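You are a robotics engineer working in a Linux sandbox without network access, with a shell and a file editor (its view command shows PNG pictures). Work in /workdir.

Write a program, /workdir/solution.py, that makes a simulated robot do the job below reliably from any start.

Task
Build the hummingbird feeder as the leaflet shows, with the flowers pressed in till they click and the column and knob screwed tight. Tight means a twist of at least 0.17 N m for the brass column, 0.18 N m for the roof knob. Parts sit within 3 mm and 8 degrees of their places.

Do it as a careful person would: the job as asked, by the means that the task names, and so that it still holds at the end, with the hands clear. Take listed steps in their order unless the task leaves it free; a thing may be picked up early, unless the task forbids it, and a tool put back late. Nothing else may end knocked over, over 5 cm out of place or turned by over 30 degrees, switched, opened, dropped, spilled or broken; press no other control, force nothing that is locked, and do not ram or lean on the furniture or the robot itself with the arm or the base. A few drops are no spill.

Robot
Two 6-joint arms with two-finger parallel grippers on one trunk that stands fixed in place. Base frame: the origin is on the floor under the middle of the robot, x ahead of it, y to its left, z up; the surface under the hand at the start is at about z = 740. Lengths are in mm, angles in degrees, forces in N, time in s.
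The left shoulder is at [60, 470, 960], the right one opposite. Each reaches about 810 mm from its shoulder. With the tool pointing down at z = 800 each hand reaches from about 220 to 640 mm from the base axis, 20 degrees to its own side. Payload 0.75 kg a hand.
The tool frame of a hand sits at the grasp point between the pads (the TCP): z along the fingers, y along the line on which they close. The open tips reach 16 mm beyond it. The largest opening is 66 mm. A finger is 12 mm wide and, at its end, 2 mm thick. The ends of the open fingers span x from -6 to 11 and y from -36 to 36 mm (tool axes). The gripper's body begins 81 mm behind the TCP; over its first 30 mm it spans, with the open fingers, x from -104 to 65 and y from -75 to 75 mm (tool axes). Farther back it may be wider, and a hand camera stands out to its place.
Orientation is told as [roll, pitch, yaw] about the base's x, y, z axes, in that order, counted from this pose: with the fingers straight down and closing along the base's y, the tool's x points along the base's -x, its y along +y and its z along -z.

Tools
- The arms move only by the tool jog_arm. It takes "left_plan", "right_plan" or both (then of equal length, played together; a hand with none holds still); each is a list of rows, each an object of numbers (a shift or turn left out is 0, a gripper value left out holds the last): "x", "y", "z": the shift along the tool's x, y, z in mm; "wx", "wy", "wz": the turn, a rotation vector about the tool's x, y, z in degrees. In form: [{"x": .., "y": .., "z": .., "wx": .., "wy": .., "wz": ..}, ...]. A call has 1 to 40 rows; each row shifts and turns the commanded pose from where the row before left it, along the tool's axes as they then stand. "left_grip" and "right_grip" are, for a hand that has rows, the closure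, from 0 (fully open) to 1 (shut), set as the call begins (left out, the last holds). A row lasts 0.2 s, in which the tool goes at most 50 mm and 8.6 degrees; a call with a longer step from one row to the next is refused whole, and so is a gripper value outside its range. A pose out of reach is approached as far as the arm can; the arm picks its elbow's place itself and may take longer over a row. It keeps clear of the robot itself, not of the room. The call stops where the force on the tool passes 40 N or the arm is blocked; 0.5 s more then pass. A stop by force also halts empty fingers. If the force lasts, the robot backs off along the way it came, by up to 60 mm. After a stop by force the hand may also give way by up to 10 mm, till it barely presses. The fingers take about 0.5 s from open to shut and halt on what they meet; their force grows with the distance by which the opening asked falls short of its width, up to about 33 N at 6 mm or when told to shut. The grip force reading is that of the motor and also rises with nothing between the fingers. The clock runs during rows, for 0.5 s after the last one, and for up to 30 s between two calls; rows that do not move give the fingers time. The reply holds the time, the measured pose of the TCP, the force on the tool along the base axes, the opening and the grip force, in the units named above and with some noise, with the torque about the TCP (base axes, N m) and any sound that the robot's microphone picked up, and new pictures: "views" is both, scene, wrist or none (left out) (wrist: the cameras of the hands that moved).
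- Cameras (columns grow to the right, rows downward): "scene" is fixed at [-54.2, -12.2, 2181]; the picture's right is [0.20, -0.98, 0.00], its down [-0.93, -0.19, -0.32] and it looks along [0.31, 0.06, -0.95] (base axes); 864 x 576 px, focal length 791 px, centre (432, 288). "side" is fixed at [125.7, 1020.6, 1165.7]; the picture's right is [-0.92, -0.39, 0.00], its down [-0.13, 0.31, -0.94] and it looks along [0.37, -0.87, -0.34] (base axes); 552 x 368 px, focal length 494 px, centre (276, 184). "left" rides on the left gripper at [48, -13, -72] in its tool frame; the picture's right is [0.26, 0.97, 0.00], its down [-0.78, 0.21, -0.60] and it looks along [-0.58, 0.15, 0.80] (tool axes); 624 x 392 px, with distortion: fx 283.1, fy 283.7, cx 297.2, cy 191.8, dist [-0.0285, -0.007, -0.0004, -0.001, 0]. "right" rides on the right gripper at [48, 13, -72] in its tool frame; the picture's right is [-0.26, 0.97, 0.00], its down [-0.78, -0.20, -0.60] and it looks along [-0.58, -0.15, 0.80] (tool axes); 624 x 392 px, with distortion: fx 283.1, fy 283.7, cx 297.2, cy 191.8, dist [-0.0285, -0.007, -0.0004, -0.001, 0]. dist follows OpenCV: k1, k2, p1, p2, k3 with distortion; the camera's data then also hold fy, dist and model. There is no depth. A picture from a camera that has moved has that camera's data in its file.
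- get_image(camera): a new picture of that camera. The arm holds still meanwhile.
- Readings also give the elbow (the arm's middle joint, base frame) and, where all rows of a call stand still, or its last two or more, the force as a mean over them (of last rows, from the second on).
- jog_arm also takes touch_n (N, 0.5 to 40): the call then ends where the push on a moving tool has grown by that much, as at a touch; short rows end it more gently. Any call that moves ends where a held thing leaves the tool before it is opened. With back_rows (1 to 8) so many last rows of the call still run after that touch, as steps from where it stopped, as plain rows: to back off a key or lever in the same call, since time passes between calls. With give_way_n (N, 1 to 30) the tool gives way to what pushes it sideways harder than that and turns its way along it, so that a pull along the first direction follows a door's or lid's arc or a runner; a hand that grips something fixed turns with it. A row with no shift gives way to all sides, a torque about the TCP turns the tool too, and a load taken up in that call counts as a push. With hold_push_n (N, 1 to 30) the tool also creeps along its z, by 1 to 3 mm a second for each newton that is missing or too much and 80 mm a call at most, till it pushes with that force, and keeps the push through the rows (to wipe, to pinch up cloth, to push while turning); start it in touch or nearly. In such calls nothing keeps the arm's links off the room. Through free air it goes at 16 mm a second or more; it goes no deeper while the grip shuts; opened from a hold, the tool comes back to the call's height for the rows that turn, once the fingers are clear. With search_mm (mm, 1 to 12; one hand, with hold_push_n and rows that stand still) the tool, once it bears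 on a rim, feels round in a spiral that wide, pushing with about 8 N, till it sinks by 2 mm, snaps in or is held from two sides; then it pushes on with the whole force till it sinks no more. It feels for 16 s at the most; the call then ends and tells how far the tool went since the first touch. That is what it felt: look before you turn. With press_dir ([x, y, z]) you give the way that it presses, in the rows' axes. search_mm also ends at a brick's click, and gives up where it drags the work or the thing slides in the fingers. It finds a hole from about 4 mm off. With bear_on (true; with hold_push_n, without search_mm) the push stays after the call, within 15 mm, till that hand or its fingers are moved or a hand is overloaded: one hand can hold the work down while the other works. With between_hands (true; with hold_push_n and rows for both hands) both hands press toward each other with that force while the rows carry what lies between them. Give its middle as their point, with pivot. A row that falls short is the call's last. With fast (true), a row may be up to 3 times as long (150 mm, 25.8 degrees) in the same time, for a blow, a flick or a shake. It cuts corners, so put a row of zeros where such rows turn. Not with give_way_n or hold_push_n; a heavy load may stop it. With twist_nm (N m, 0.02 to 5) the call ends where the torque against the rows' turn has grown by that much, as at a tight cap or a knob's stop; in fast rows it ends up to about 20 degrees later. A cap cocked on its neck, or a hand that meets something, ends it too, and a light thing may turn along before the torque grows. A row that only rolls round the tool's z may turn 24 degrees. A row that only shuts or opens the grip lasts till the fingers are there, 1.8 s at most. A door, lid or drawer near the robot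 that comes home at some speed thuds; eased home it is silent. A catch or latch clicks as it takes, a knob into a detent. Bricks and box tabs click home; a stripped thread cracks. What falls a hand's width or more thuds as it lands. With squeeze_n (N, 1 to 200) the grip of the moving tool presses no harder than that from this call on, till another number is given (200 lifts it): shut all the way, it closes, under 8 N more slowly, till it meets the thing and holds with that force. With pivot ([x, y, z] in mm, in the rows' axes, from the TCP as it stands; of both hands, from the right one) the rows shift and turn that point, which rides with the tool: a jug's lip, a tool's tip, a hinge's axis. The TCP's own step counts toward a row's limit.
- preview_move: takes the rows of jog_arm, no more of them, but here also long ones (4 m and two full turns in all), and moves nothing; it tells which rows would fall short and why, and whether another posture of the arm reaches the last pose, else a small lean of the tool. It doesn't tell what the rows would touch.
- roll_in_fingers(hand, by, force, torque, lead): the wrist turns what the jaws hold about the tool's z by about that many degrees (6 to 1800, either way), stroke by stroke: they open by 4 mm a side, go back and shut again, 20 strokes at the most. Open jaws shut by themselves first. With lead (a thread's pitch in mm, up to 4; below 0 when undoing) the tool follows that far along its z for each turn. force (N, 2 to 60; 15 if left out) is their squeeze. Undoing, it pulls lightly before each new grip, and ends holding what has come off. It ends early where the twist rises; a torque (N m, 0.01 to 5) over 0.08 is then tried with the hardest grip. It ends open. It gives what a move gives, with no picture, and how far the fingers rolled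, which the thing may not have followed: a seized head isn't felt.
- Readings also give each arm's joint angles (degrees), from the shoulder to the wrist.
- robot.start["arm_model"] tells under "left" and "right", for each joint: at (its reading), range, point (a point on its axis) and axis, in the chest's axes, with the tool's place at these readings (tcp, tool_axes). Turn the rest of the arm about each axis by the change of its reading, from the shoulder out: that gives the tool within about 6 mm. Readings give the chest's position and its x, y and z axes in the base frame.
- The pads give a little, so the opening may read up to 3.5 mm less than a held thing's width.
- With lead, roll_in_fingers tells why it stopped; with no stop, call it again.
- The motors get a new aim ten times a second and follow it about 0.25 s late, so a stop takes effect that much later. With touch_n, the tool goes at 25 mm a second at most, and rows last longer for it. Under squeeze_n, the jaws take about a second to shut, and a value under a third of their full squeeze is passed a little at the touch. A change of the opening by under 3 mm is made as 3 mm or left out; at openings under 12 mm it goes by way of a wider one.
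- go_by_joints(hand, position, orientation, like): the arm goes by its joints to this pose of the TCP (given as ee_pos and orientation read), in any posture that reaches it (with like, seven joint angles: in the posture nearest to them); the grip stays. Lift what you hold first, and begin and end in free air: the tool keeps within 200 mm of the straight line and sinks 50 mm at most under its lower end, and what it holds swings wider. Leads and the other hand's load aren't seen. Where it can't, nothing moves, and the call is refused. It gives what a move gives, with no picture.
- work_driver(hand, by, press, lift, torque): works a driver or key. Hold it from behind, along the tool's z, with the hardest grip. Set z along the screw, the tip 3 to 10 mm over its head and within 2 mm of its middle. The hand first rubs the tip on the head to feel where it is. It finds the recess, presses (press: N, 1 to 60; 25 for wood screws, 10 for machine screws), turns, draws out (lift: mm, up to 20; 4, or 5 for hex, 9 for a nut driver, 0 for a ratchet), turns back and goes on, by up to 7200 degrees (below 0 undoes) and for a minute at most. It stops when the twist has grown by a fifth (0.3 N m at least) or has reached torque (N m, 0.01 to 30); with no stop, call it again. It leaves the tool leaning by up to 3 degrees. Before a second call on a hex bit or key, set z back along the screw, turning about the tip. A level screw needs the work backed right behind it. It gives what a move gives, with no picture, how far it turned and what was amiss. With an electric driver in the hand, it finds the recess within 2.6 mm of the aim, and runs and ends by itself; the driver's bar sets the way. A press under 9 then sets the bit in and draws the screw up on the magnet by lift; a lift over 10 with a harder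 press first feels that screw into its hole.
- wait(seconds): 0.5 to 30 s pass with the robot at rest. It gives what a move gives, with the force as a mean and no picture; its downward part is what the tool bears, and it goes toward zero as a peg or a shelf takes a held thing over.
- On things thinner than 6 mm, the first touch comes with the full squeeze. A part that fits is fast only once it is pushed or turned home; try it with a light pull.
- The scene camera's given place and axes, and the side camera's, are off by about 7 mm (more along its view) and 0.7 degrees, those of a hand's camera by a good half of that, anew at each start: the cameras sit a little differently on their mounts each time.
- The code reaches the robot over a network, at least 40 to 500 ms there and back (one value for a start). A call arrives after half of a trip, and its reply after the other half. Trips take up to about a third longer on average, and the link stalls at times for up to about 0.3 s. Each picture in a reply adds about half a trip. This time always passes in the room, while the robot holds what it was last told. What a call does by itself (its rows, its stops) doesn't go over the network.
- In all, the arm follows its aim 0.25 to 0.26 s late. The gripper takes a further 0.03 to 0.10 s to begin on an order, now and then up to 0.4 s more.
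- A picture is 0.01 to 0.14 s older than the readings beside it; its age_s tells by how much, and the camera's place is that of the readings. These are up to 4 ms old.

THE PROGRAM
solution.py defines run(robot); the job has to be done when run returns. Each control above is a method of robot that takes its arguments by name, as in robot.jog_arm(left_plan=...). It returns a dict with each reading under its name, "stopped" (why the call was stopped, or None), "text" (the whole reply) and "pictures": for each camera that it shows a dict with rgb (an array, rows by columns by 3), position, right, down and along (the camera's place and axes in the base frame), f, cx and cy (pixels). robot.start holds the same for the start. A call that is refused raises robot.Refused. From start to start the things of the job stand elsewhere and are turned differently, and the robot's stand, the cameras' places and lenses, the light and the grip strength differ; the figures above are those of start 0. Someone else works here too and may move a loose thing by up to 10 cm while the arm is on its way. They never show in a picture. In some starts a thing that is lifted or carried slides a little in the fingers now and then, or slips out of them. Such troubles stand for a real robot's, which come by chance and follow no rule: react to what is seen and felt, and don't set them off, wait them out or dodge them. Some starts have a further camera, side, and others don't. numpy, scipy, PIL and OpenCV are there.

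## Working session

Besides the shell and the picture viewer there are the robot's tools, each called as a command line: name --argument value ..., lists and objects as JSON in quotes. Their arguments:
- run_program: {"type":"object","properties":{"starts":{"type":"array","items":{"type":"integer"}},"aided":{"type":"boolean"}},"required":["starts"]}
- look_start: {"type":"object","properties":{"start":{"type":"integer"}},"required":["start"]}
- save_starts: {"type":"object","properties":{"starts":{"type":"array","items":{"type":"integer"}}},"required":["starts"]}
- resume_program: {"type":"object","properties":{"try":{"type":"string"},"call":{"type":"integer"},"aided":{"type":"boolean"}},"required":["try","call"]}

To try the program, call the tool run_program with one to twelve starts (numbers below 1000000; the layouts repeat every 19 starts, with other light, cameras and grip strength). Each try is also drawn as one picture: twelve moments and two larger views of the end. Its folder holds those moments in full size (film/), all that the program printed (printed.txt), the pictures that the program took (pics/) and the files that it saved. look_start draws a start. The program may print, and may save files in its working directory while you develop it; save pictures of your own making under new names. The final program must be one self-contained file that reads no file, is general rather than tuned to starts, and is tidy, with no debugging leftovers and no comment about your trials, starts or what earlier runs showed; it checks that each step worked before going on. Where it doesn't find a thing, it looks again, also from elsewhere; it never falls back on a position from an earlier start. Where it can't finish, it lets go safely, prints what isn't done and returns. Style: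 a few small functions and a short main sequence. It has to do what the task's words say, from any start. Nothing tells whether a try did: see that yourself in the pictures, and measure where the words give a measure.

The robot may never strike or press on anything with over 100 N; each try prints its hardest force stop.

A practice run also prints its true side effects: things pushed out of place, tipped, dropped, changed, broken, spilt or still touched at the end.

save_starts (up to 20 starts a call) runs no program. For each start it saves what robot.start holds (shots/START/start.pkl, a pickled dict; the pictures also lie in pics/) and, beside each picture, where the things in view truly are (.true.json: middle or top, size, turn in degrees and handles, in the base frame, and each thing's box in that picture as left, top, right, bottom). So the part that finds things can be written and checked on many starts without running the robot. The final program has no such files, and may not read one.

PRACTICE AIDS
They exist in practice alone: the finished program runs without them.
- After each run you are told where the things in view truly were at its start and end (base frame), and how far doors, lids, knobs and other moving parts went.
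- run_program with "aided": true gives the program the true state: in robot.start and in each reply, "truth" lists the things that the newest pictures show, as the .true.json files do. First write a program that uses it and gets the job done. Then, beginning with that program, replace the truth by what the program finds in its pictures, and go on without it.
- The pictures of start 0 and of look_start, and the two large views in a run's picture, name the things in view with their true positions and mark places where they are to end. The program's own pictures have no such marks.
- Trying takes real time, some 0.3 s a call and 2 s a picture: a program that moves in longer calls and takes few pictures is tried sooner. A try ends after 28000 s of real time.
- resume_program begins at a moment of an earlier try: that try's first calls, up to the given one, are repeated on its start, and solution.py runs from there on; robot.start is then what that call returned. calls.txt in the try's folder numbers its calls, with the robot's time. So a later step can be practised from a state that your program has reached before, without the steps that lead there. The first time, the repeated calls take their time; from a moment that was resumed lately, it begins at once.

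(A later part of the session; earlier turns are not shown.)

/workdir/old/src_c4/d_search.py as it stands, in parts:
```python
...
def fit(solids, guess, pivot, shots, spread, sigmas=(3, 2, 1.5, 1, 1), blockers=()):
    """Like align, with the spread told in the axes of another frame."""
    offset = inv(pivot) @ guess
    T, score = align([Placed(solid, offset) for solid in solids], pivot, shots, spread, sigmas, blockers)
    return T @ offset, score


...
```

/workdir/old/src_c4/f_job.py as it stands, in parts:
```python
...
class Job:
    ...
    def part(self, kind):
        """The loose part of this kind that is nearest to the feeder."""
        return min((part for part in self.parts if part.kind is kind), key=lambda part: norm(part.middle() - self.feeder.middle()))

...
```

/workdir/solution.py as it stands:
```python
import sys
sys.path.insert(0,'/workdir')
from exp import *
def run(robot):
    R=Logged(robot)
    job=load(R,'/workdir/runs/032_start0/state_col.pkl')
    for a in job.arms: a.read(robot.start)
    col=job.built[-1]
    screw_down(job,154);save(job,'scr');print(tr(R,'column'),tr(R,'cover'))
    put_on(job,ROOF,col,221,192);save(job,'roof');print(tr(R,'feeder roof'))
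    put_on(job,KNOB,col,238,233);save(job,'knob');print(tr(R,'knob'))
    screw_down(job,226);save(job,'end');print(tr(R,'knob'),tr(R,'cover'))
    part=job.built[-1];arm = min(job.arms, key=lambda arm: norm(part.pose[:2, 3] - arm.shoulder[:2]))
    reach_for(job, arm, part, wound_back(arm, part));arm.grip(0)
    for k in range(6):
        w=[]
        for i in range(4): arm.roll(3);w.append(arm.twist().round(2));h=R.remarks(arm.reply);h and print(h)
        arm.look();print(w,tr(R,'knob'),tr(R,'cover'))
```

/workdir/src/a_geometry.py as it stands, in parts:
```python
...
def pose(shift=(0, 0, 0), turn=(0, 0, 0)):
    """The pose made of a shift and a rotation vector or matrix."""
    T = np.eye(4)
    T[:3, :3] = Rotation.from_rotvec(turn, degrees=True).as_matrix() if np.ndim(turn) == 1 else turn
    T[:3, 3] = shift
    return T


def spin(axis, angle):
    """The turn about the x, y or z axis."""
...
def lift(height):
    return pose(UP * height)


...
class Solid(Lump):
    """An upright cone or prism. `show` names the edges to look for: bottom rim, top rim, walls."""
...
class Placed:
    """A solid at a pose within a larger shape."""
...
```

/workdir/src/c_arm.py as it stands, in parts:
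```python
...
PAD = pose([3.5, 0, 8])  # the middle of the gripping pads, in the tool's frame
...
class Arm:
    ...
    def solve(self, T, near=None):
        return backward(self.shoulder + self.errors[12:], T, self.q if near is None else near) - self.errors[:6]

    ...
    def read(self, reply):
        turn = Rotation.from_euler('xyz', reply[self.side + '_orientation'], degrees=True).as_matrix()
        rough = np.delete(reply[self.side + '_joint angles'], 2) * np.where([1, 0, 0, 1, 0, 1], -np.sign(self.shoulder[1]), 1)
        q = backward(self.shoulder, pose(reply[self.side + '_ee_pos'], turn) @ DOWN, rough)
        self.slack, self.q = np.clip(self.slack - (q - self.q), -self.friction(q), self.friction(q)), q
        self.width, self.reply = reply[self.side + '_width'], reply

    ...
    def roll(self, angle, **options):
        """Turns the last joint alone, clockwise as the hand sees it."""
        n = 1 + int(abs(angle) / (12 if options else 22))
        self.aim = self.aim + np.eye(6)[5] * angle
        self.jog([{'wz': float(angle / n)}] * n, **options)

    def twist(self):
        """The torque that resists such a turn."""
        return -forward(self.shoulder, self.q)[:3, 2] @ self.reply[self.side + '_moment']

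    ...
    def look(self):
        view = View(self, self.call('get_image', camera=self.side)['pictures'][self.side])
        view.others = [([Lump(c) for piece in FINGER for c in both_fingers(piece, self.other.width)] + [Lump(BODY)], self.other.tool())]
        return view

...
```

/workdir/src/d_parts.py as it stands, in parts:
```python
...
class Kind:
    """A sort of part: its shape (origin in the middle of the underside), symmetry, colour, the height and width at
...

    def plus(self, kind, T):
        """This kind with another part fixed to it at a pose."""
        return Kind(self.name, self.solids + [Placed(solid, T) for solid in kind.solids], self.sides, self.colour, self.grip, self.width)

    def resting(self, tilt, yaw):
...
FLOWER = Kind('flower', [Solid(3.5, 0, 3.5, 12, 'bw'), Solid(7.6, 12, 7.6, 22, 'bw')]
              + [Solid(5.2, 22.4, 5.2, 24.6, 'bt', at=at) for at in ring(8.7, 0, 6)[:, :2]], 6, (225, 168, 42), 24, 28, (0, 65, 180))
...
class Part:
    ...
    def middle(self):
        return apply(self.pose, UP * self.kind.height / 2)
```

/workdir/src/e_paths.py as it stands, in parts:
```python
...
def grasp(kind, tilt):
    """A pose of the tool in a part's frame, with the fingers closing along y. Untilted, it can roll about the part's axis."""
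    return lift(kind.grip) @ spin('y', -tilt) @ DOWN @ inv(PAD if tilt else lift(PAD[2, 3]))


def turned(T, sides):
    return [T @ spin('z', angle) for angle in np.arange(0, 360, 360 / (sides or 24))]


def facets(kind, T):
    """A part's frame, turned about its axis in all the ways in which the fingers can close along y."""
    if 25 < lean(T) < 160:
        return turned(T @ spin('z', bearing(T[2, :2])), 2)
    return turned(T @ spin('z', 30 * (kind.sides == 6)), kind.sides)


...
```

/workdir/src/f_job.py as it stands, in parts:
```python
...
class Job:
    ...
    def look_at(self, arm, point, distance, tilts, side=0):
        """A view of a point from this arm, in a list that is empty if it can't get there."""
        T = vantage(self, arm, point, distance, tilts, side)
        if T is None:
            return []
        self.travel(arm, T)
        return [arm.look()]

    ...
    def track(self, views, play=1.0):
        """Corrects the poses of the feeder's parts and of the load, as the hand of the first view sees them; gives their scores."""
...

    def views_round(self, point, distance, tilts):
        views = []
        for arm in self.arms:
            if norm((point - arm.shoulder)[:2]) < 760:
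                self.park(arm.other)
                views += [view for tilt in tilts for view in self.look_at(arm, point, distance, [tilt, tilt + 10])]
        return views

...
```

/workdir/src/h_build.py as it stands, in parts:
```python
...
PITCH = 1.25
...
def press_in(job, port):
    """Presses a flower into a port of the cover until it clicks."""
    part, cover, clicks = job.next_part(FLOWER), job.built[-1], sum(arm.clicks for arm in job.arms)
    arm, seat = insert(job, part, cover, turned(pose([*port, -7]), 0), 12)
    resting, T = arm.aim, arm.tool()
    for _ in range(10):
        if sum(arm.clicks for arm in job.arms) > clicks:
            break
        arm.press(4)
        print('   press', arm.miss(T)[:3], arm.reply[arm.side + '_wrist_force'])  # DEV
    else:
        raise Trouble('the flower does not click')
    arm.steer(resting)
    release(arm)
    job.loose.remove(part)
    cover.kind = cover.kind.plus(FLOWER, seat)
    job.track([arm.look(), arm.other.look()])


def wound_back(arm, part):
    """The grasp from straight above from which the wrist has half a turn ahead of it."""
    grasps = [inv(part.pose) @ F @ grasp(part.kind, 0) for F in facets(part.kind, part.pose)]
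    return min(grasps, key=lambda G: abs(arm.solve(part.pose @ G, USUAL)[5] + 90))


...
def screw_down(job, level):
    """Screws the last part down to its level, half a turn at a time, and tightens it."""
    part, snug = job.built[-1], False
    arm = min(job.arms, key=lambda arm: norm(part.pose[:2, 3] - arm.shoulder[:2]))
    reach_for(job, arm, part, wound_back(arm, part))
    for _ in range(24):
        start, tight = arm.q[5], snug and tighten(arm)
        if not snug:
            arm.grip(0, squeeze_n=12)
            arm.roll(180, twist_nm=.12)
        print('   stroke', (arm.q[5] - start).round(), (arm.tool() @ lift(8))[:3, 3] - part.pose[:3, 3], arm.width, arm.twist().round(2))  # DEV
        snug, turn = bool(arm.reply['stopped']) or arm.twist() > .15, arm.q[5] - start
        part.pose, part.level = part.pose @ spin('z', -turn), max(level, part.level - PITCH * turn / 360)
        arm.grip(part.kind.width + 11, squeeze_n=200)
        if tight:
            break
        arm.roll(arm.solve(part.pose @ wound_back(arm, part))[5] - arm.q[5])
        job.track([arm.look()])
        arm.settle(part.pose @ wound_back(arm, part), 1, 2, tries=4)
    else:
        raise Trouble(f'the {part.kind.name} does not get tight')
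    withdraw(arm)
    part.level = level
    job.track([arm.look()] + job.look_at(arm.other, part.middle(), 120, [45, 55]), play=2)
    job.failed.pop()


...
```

```bash
cd /workdir; ls runs/039_start0/pics/*.png | tail -4; python -c "
import cv2,numpy as np,glob
fs=sorted(glob.glob('runs/039_start0/pics/*.png'))[-4:]
ims=[cv2.imread(f) for f in fs]
cv2.imwrite('v/a.png',np.vstack([np.hstack(ims[:2]),np.hstack(ims[2:])]))
"; grep -E "track" runs/032_start0/printed.txt | cut -c1-220 | tail -14
```

```text
runs/039_start0/pics/712_left.png
runs/039_start0/pics/719_left.png
runs/039_start0/pics/728_left.png
runs/039_start0/pics/735_left.png
  track [-0.73  0.46 -0.04  0.07 -0.1   0.07] other [ 1.21 -1.38 -0.47] hold [-0.63  0.16 -0.31 -0.15 -2.18  0.24] yaws [-0.   0.   0.  -0.1  0.   0.2] z 0.2 [0.51 0.   0.   0.73 0.23 0.76 0.48]
  track [-0.69 -0.07  0.68  0.23 -0.14 -0.36] other [ 1.94 -1.23 -0.97] hold  yaws [ 0.   0.   0.   0.7  0.  -1.3] z -0.2 [0.48 0.   0.   0.71 0.3  0.58]
  track [-0.42 -0.03 -0.61  0.22 -0.21 -0.45] other [0.69 0.23 0.46] hold [ 0.04  0.1  -0.8   0.06  0.1  -0.06] yaws [ 0.   0.   0.   0.6  0.  -1.3] z 0.8 [0.46 0.29 0.   0.66 0.44 0.67 0.54]
  track [ 0.19 -0.6  -0.91  0.11 -0.14  0.12] other [0.61 0.28 0.82] hold  yaws [ 0.  -0.   0.   0.3  0.  -0.1] z 0.6 [0.49 0.37 0.   0.65 0.35 0.62]
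  track [ 0.95 -0.73  0.26  0.02 -0.1   0.07] other [-0.89  1.3  -0.45] hold  yaws [-0.  -0.2  0.   0.1  0.   0.1] z -0.2 [0.65 0.63 0.   0.74 0.36 0.68]
  track [ 0.1  -0.18 -1.05  0.14 -0.15  0.21] other [0.6  0.39 1.3 ] hold [-0.02 -0.12 -0.33 -0.    0.87 -0.05] yaws [ 0.   0.6  0.  -1.1 -0.   0.8] z 0.7 [0.56 0.54 0.   0.65 0.31 0.75 0.43]
  track [ 0.35 -0.45 -1.19  0.18 -0.14 -0.1 ] other [1.   0.37 1.28] hold  yaws [ 0.   0.9  0.   0.5  0.  -1.5] z 0.8 [0.49 0.56 0.   0.65 0.24 0.61]
  track [ 1.26 -1.08 -0.09  0.02 -0.12  0.35] other [-0.97  1.7  -0.39] hold  yaws [-0.   0.3  0.   0.5  0.  -0.3] z 0.3 [0.64 0.55 0.   0.77 0.3  0.65]
  track [ 0.07  0.15  1.2   0.04 -0.14 -0.  ] other [ 0.31 -1.14 -1.76] hold [ 0.32 -0.12 -0.22 -0.19  1.09  0.33] yaws [ 0.   0.   0.   0.3  0.  -0.3] z 0.3 [0.47 0.   0.   0.61 0.63 0.48 0.45]
  track [ 0.48 -0.47  0.89  0.01 -0.25  0.44] other [ 0.01 -0.47 -0.61] hold  yaws [-0.   0.   0.   0.5  0.   0.2] z -0.1 [0.54 0.   0.   0.63 0.38 0.44]
  track [ 1.21 -1.14 -0.11 -0.09 -0.21 -0.02] other [-1.13  1.96 -0.12] hold  yaws [-0.   0.   0.   0.   0.  -0.1] z 0.4 [0.65 0.6  0.   0.77 0.29 0.63]
  track [-0.57 -0.2   0.06  0.2  -0.26 -0.23] other [0.3  0.6  0.62] hold [-0.83  0.28  0.46  0.42 -0.12  0.44] yaws [ 0.   0.   0.  -0.4  0.   0. ] z 0.1 [0.44 0.   0.   0.51 0.24 0.45 0.62]
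  track [ 0.13  0.41  0.16  0.02 -0.29  0.09] other [ 1.03 -1.6  -0.53] hold  yaws [ 0.   0.   0.   0.3  0.   0.4 -0.5] z 0.5 [0.   0.   0.   0.56 0.28 0.44 0.7 ]
  track [ 0.61 -0.12 -0.79  0.17 -0.16  0.14] other [0. 0. 0.] hold  yaws [ 0.   0.   0.   0.   0.   0.3 -0.1] z -0.1 [0.   0.   0.   0.34 0.   0.42 0.7 ]
```

View /workdir/v/a.png

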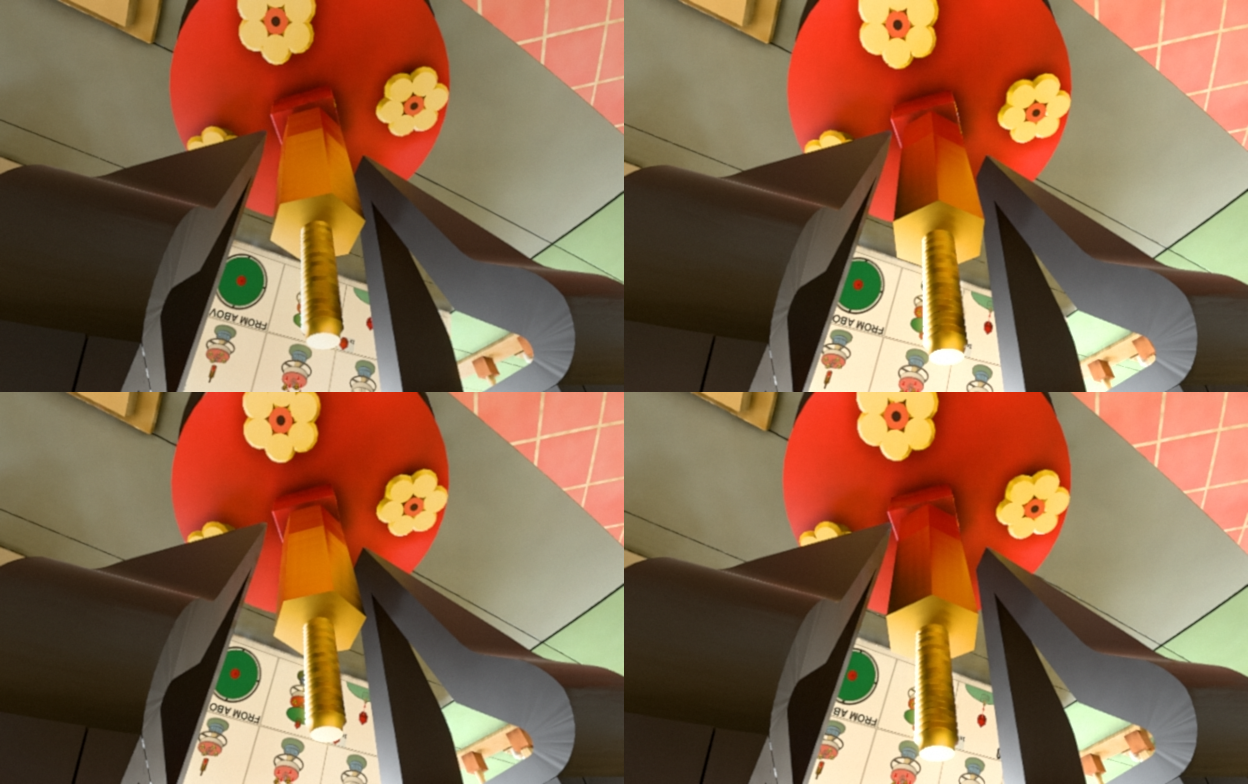

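```bash
cd /workdir; python - <<'E'
def sub(f,a,b):
    s=open(f).read(); assert s.count(a)==1,(f,a,s.count(a)); open(f,'w').write(s.replace(a,b))
sub('src/d_parts.py','''    def plus(self, kind, T):
        """This kind with another part fixed to it at a pose."""
        return Kind(self.name, self.solids + [Placed(solid, T) for solid in kind.solids], self.sides, self.colour, self.grip, self.width)
''','''    def with_flower(self, port):
        solids = [Solid(7.6, 5, 7.6, 15, '', at=port), Solid(14, 15, 14, 19, '', at=port)]
        return Kind(self.name, self.solids + solids, self.sides, self.colour, self.grip, self.width)
''')
sub('src/h_build.py','cover.kind = cover.kind.plus(FLOWER, seat)','cover.kind = cover.kind.with_flower(port)')
sub('src/e_paths.py','''fingers closing along y. Untilted, it can roll about the part's axis."""
    return lift(kind.grip) @ spin('y', -tilt) @ DOWN @ inv(PAD if tilt else lift(PAD[2, 3]))''','''fingers closing along y."""
    return lift(kind.grip) @ spin('y', -tilt) @ DOWN @ inv(PAD)''')
sub('src/h_build.py','''    """The grasp from straight above from which the wrist has half a turn ahead of it."""
    grasps = [inv(part.pose) @ F @ grasp(part.kind, 0) for F in facets(part.kind, part.pose)]''','''    """The grasp along a part's axis from which the wrist has half a turn ahead of it."""
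    grasps = [inv(part.pose) @ F @ grasp(part.kind, 0) @ pose([PAD[0, 3], 0, 0]) for F in facets(part.kind, part.pose)]''')
sub('src/h_build.py','''        snug, turn = bool(arm.reply['stopped']) or arm.twist() > .15, arm.q[5] - start
        part.pose, part.level = part.pose @ spin('z', -turn), max(level, part.level - PITCH * turn / 360)
''','''        snug = bool(arm.reply['stopped']) or arm.twist() > .15
        part.level = max(level, part.level - PITCH * (arm.q[5] - start) / 360)
''')
sub('src/h_build.py','''        arm.roll(arm.solve(part.pose @ wound_back(arm, part))[5] - arm.q[5])
        job.track([arm.look()])
''','''        arm.roll(-90 - arm.q[5])
        job.track_turned([arm.look()])
''')
sub('src/h_build.py','''    job.track([arm.look()] + job.look_at(arm.other, part.middle(), 120, [45, 55]), play=2)
    job.failed.pop()''','''    job.track_turned([arm.look()] + job.look_at(arm.other, part.middle(), 120, [45, 55]))
    job.failed.pop()''')
sub('src/f_job.py','''    def views_round(''','''    def track_turned(self, views):
        """The same, after the topmost part has been turned."""
        top = self.built[-1]
        yaws = turned(top.pose, 4 * top.kind.sides)[:4]
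        top.pose = max((fit(top.kind.solids, T, T, views[:1], [1.5, 1.5, 1.5, .2, .2, 6]) for T in yaws), key=first)[1]
        return self.track(views, play=2)

    def views_round(''')
E
sed -i "s/    col=job.built\[-1\]/    col=job.built[-1];job.built[-2].kind=functools.reduce(Kind.with_flower,PORTS,COVER)/" solution.py
```

```text
(no output)
```

resume_program --try "032_start0" --call 601 --aided true

```text
start 0: the program ran to its end; ended at 1967 s after 358 calls; force stops 0; side effects: wfeeder knob is still touched; picture: runs/040_start0/film.png
truly, at the start (base frame, mm): feeder foot middle [535.0, 43.0, 824.0], turned -90.0 degrees; ant moat middle [390.0, 308.0, 757.0], turned -125.0 degrees; bamboo spacer middle [503.0, 305.0, 757.0], turned 70.0 degrees; perch ring middle [500.0, 472.0, 750.0], turned 92.0 degrees; nectar basin middle [546.0, 194.0, 754.0], turned -86.0 degrees; feeder cover middle [549.0, -109.0, 750.0], turned -86.0 degrees; feeder roof middle [538.0, -267.0, 757.0], turned -90.0 degrees; feeder flower middle [363.0, -202.0, 753.0], turned 90.0 degrees; feeder flower middle [428.0, 136.0, 753.0], turned 38.0 degrees; feeder flower middle [327.0, -88.0, 753.0], turned -63.0 degrees; feeder flower middle [404.0, 34.0, 753.0], turned -102.0 degrees; brass column middle [346.0, -154.0, 751.0], turned -180.0 degrees; roof knob middle [436.0, -325.0, 763.0], turned 165.0 degrees; shaft cap middle [435.0, -441.0, 758.0], turned -90.0 degrees; crab trap leaflet middle [731.0, -157.0, 873.0], turned 90.0 degrees
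truly, at the end (base frame, mm): feeder foot middle [401.0, 72.0, 824.0], turned -160.0 degrees; ant moat middle [401.0, 72.0, 775.0], turned 108.0 degrees; bamboo spacer middle [400.0, 71.0, 809.0], turned 53.0 degrees; perch ring middle [401.0, 72.0, 836.0], turned 14.0 degrees; nectar basin middle [401.0, 72.0, 860.0], turned -166.0 degrees; feeder cover middle [401.0, 72.0, 884.0], turned -77.0 degrees; feeder roof middle [401.0, 72.0, 949.0], turned -148.0 degrees; feeder flower middle [410.0, 30.0, 880.0], turned -62.0 degrees; feeder flower middle [391.0, 114.0, 880.0], turned 43.0 degrees; feeder flower middle [443.0, 81.0, 880.0], turned -152.0 degrees; feeder flower middle [359.0, 62.0, 880.0], turned -126.0 degrees; brass column middle [401.0, 72.0, 936.0], turned 93.0 degrees; roof knob middle [401.0, 72.0, 981.0], turned -163.0 degrees; shaft cap middle [435.0, -441.0, 758.0], turned -90.0 degrees; steel thumb nut middle [435.0, -511.0, 757.0], turned -90.0 degrees; little crank middle [500.0, -529.0, 781.0], turned -90.0 degrees
p [-0.2  0.3  0.8  0.1] [0.   0.   0.   0.   0.   0.   0.   0.6  0.64]
   stroke 180.0 [-0.97 -0.11 13.36] 26.7 0.04
  track [-0.52 -0.62  0.17  0.11 -0.43  0.14] other hold  top [-0.1  0.2  0.7  0.2] [0.   0.   0.   0.   0.   0.   0.   0.6  0.64]
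   stroke 179.0 [-0.59  0.09 13.49] 26.7 0.04
  track [ 0.29 -0.24  0.15  0.08 -0.35  0.14] other hold  top [-0.1  0.4  0.5  0.2] [0.   0.   0.   0.   0.   0.   0.   0.6  0.65]
   stroke 180.0 [-0.98 -0.46 16.55] 27.7 0.06
  track [-0.11 -0.53  0.27  0.08 -0.39  0.19] other hold  top [-0.1  0.3  0.6  0.3] [0.   0.   0.   0.   0.   0.   0.   0.62 0.64]
   stroke 180.0 [-0.86 -0.15 12.9 ] 26.6 0.04
  track [-0.48 -0.71  0.24  0.07 -0.37  0.07] other hold  top [-0.1  0.3  0.4  0.1] [0.   0.   0.   0.   0.   0.   0.   0.61 0.61]
  jog: left stopped in row 13 (left hand): the torque grew by the amount asked; the commanded pose is now the measured one
   stroke 127.0 [-0.99 -0.36 15.85] 27.9 -0.12
  track [ 0.02 -0.17  0.48  0.09 -0.42 -0.09] other hold  top [-0.1  0.3  0.4 -0.2] [0.   0.   0.   0.   0.   0.   0.   0.64 0.59]
   tighten [0.   0.1  0.13 0.07 0.11 0.05 0.07 0.11 0.12 0.05 0.07 0.05 0.14 0.05 0.08 0.08 0.15 0.16 0.23 0.25 0.26 0.32 0.29]
   stroke 65.0 [-1.    1.72 11.68] 26.3 0.29
  track [-0.22 -0.71  0.9   0.14 -0.26  0.  ] other [-1.15  0.22 -0.1 ] hold  top [ 0.1  0.2 -0.2 -0.2] [0.   0.   0.   0.   0.   0.48 0.   0.75 0.71]
== checkpoint end call 920 t 1920
[([397.0, 71.0, 981.0], -96.0, 0)] [([397.0, 72.0, 884.0], -52.0, 0)]
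  track [ 0.32 -0.47  0.89  0.16 -0.29 -0.24] other hold  top [ 0.1  0.3  0.8 -0.4] [0.   0.   0.   0.   0.   0.   0.   0.77 0.62]
[np.float64(0.12), np.float64(0.2), np.float64(0.17), np.float64(0.23)] [([402.0, 73.0, 981.0], -107.0, 0)] [([402.0, 73.0, 884.0], -59.0, 0)]
[np.float64(0.27), np.float64(0.31), np.float64(0.39), np.float64(0.35)] [([402.0, 73.0, 981.0], -118.0, 0)] [([402.0, 73.0, 884.0], -60.0, 0)]
[np.float64(0.4), np.float64(0.4), np.float64(0.49), np.float64(0.42)] [([402.0, 73.0, 981.0], -129.0, 0)] [([402.0, 73.0, 884.0], -61.0, 0)]
[np.float64(0.52), np.float64(0.56), np.float64(0.52), np.float64(0.42)] [([401.0, 72.0, 981.0], -141.0, 0)] [([401.0, 72.0, 884.0], -66.0, 0)]
[np.float64(0.44), np.float64(0.59), np.float64(0.46), np.float64(0.62)] [([401.0, 72.0, 981.0], -152.0, 0)] [([401.0, 72.0, 884.0], -71.0, 0)]
[np.float64(0.54), np.float64(0.53), np.float64(0.71), np.float64(0.56)] [([401.0, 72.0, 981.0], -163.0, 0)] [([401.0, 72.0, 884.0], -77.0, 0)]
```

```bash
cd /workdir; grep -v track runs/040_start0/printed.txt | cut -c1-170 | head -50; grep track runs/040_start0/printed.txt | sed 's/.*top//' | head -14
```

```text
   stroke 179.0 [-1.88 -1.38 26.16] 23.9 0.04
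   stroke 180.0 [-0.93 -0.69 26.97] 23.9 0.08
   stroke 179.0 [-0.85 -0.4  27.39] 23.9 0.02
   stroke 180.0 [-0.89 -0.16 24.77] 23.9 0.04
   stroke 179.0 [-1.47 -1.59 26.55] 23.9 0.02
   stroke 179.0 [-2.87 -1.13 28.44] 21.6 0.03
   stroke 180.0 [-1.33 -0.74 24.69] 24.8 0.04
   stroke 180.0 [-2.81 -1.37 27.22] 23.9 0.02
  jog: left stopped in row 11 (left hand): the torque grew by the amount asked; the commanded pose is now the measured one
   stroke 112.0 [-1.37 -0.85 27.64] 24.2 -0.05
   tighten [0.   0.23 0.25 0.2  0.15 0.14 0.19 0.23 0.3  0.37]
   stroke 25.0 [-0.8  -0.61 26.76] 23.7 0.37
== checkpoint scr call 694 t 1524
[([396.0, 70.0, 936.0], 141.0, 0)] [([396.0, 71.0, 884.0], -47.0, 0)]
  plan roof right tilt 35 final [399.  63. 939.] cost 13 here 5
  seen [ 0.3   0.38  0.91  0.47 -0.01  0.28] 0.68 0.51
  gripped 23.9 [0.53 0.2  0.79]
  hold [ 0.94 -0.29 -0.62  0.11 -0.59 -0.08] 0.77 0.77 23.2
   peck [1.6 1.  1.6] [0.5 0.3 0.6] [-1.2  0.  -3.2] [-1.6 -0.5 -4.6] [-0.7, 0.2, -2.7]
  lowered 1 [ 0.51  0.75  3.07  0.27 -0.08 -0.14] [1.8, 2.8, 2.6]
== checkpoint roof call 723 t 1585
[([396.0, 69.0, 949.0], -91.0, 1)]
  plan knob right tilt 35 final [397.  62. 982.] cost 17 here 9
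  seen [0.28 0.21 0.13 0.08 0.03 2.49] 0.74 0.45
  gripped 26.5 [-0.62 -0.32 -1.21]
  hold [ 0.25 -0.18 -1.64 -0.22  0.74  0.28] 0.65 0.65 26.5
   peck [1.9 0.6 0.4] [1.9 0.7 0.4] [1.8 0.7 0.4] [1.8 0.6 0.3] [4.6, 5.4, 14.2]
   peck [0.6 2.2 4.3] [0.3 1.4 0.1] [-0.3  0.1 -1.8] [-0.3  0.2 -3.2] [3.1, 6.2, 0.9]
   peck [-0.1  0.8 -2.8] [-0.1  0.7 -3.8] [-0.1  0.6 -3.8] [-0.1  0.6 -3.9] [5.0, 7.7, 7.4]
   peck [2.1 0.6 0.5] [2.2 0.7 0.6] [1.8 0.4 0.6] [1.5 0.  0.4] [0.9, 2.6, 8.6]
   peck [0.9 0.7 1. ] [ 0.8  0.1 -2.6] [ 1.1  0.4 -4. ] [1.9, 4.0, 7.8]
  lowered 1 [ 0.04  0.18  1.04 -0.01  0.25 -0.38] [4.9, 6.6, 2.1]
== checkpoint knob call 784 t 1687
[([397.0, 70.0, 988.0], -92.0, 0)]
   stroke 179.0 [-1.78 -0.77 13.65] 27.0 0.04
   stroke 180.0 [-0.65  0.48 12.62] 26.5 0.07
   stroke 179.0 [-1.18 -0.98 13.33] 26.6 0.05
   stroke 180.0 [-1.32 -0.26 13.99] 26.7 0.03
   stroke 180.0 [-1.89 -0.14 13.4 ] 26.6 0.08
   stroke 180.0 [-1.14 -0.33 14.14] 26.9 -0.01
   stroke 180.0 [-1.43 -1.23 14.39] 26.9 0.02
   stroke 180.0 [-0.97 -0.11 13.36] 26.7 0.04
   stroke 179.0 [-0.59  0.09 13.49] 26.7 0.04
   stroke 180.0 [-0.98 -0.46 16.55] 27.7 0.06
   stroke 180.0 [-0.86 -0.15 12.9 ] 26.6 0.04
  jog: left stopped in row 13 (left hand): the torque grew by the amount asked; the commanded pose is now the measured one
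   stroke 127.0 [-0.99 -0.36 15.85] 27.9 -0.12
   tighten [0.   0.1  0.13 0.07 0.11 0.05 0.07 0.11 0.12 0.05 0.07 0.05 0.14 0.05 0.08 0.08 0.15 0.16 0.23 0.25 0.26 0.32 0.29]
   stroke 65.0 [-1.    1.72 11.68] 26.3 0.29
== checkpoint end call 920 t 1920
 [ 0.   0.2 -0.8 -1. ] [0.   0.   0.   0.43 0.   0.68 0.64]
 [-0.1  0.1 -0.4  0.3] [0.   0.   0.   0.36 0.   0.67 0.56]
 [ 0.   0.1 -0.5  0. ] [0.   0.   0.   0.34 0.   0.71 0.62]
 [ 0.   0.1 -0.5  0. ] [0.   0.   0.   0.35 0.   0.71 0.61]
 [ 0.   0.1 -0.4 -0. ] [0.   0.   0.   0.16 0.   0.73 0.6 ]
 [ 0.   0.   0.6 -0.4] [0.   0.   0.   0.27 0.   0.71 0.46]
 [ 0.  -0.1  0.7 -0.1] [0.   0.   0.   0.27 0.   0.65 0.52]
 [ 0.1  0.1 -0.2  1.4] [0.   0.   0.   0.27 0.   0.71 0.55]
 [ 0.1 -0.  -0.6  0.1] [0.   0.   0.   0.28 0.   0.71 0.61]
 [ 0.  -0.  -0.2 -0.1] [0.   0.   0.   0.27 0.   0.74 0.57]
 [-0.  -0.1  0.4 -0.4] [0.   0.   0.   0.67 0.24 0.77 0.69]
 [ 0.1 -0.1  0.8 -0.5] [0.   0.   0.   0.4  0.08 0.71 0.67 0.66]
 [-0.1 -0.1  0.2 -0. ] [0.   0.   0.   0.   0.   0.55 0.47 0.72]
 [ 0.  -0.1 -0.  -0. ] [0.   0.   0.   0.   0.   0.29 0.63 0.7  0.62]
```

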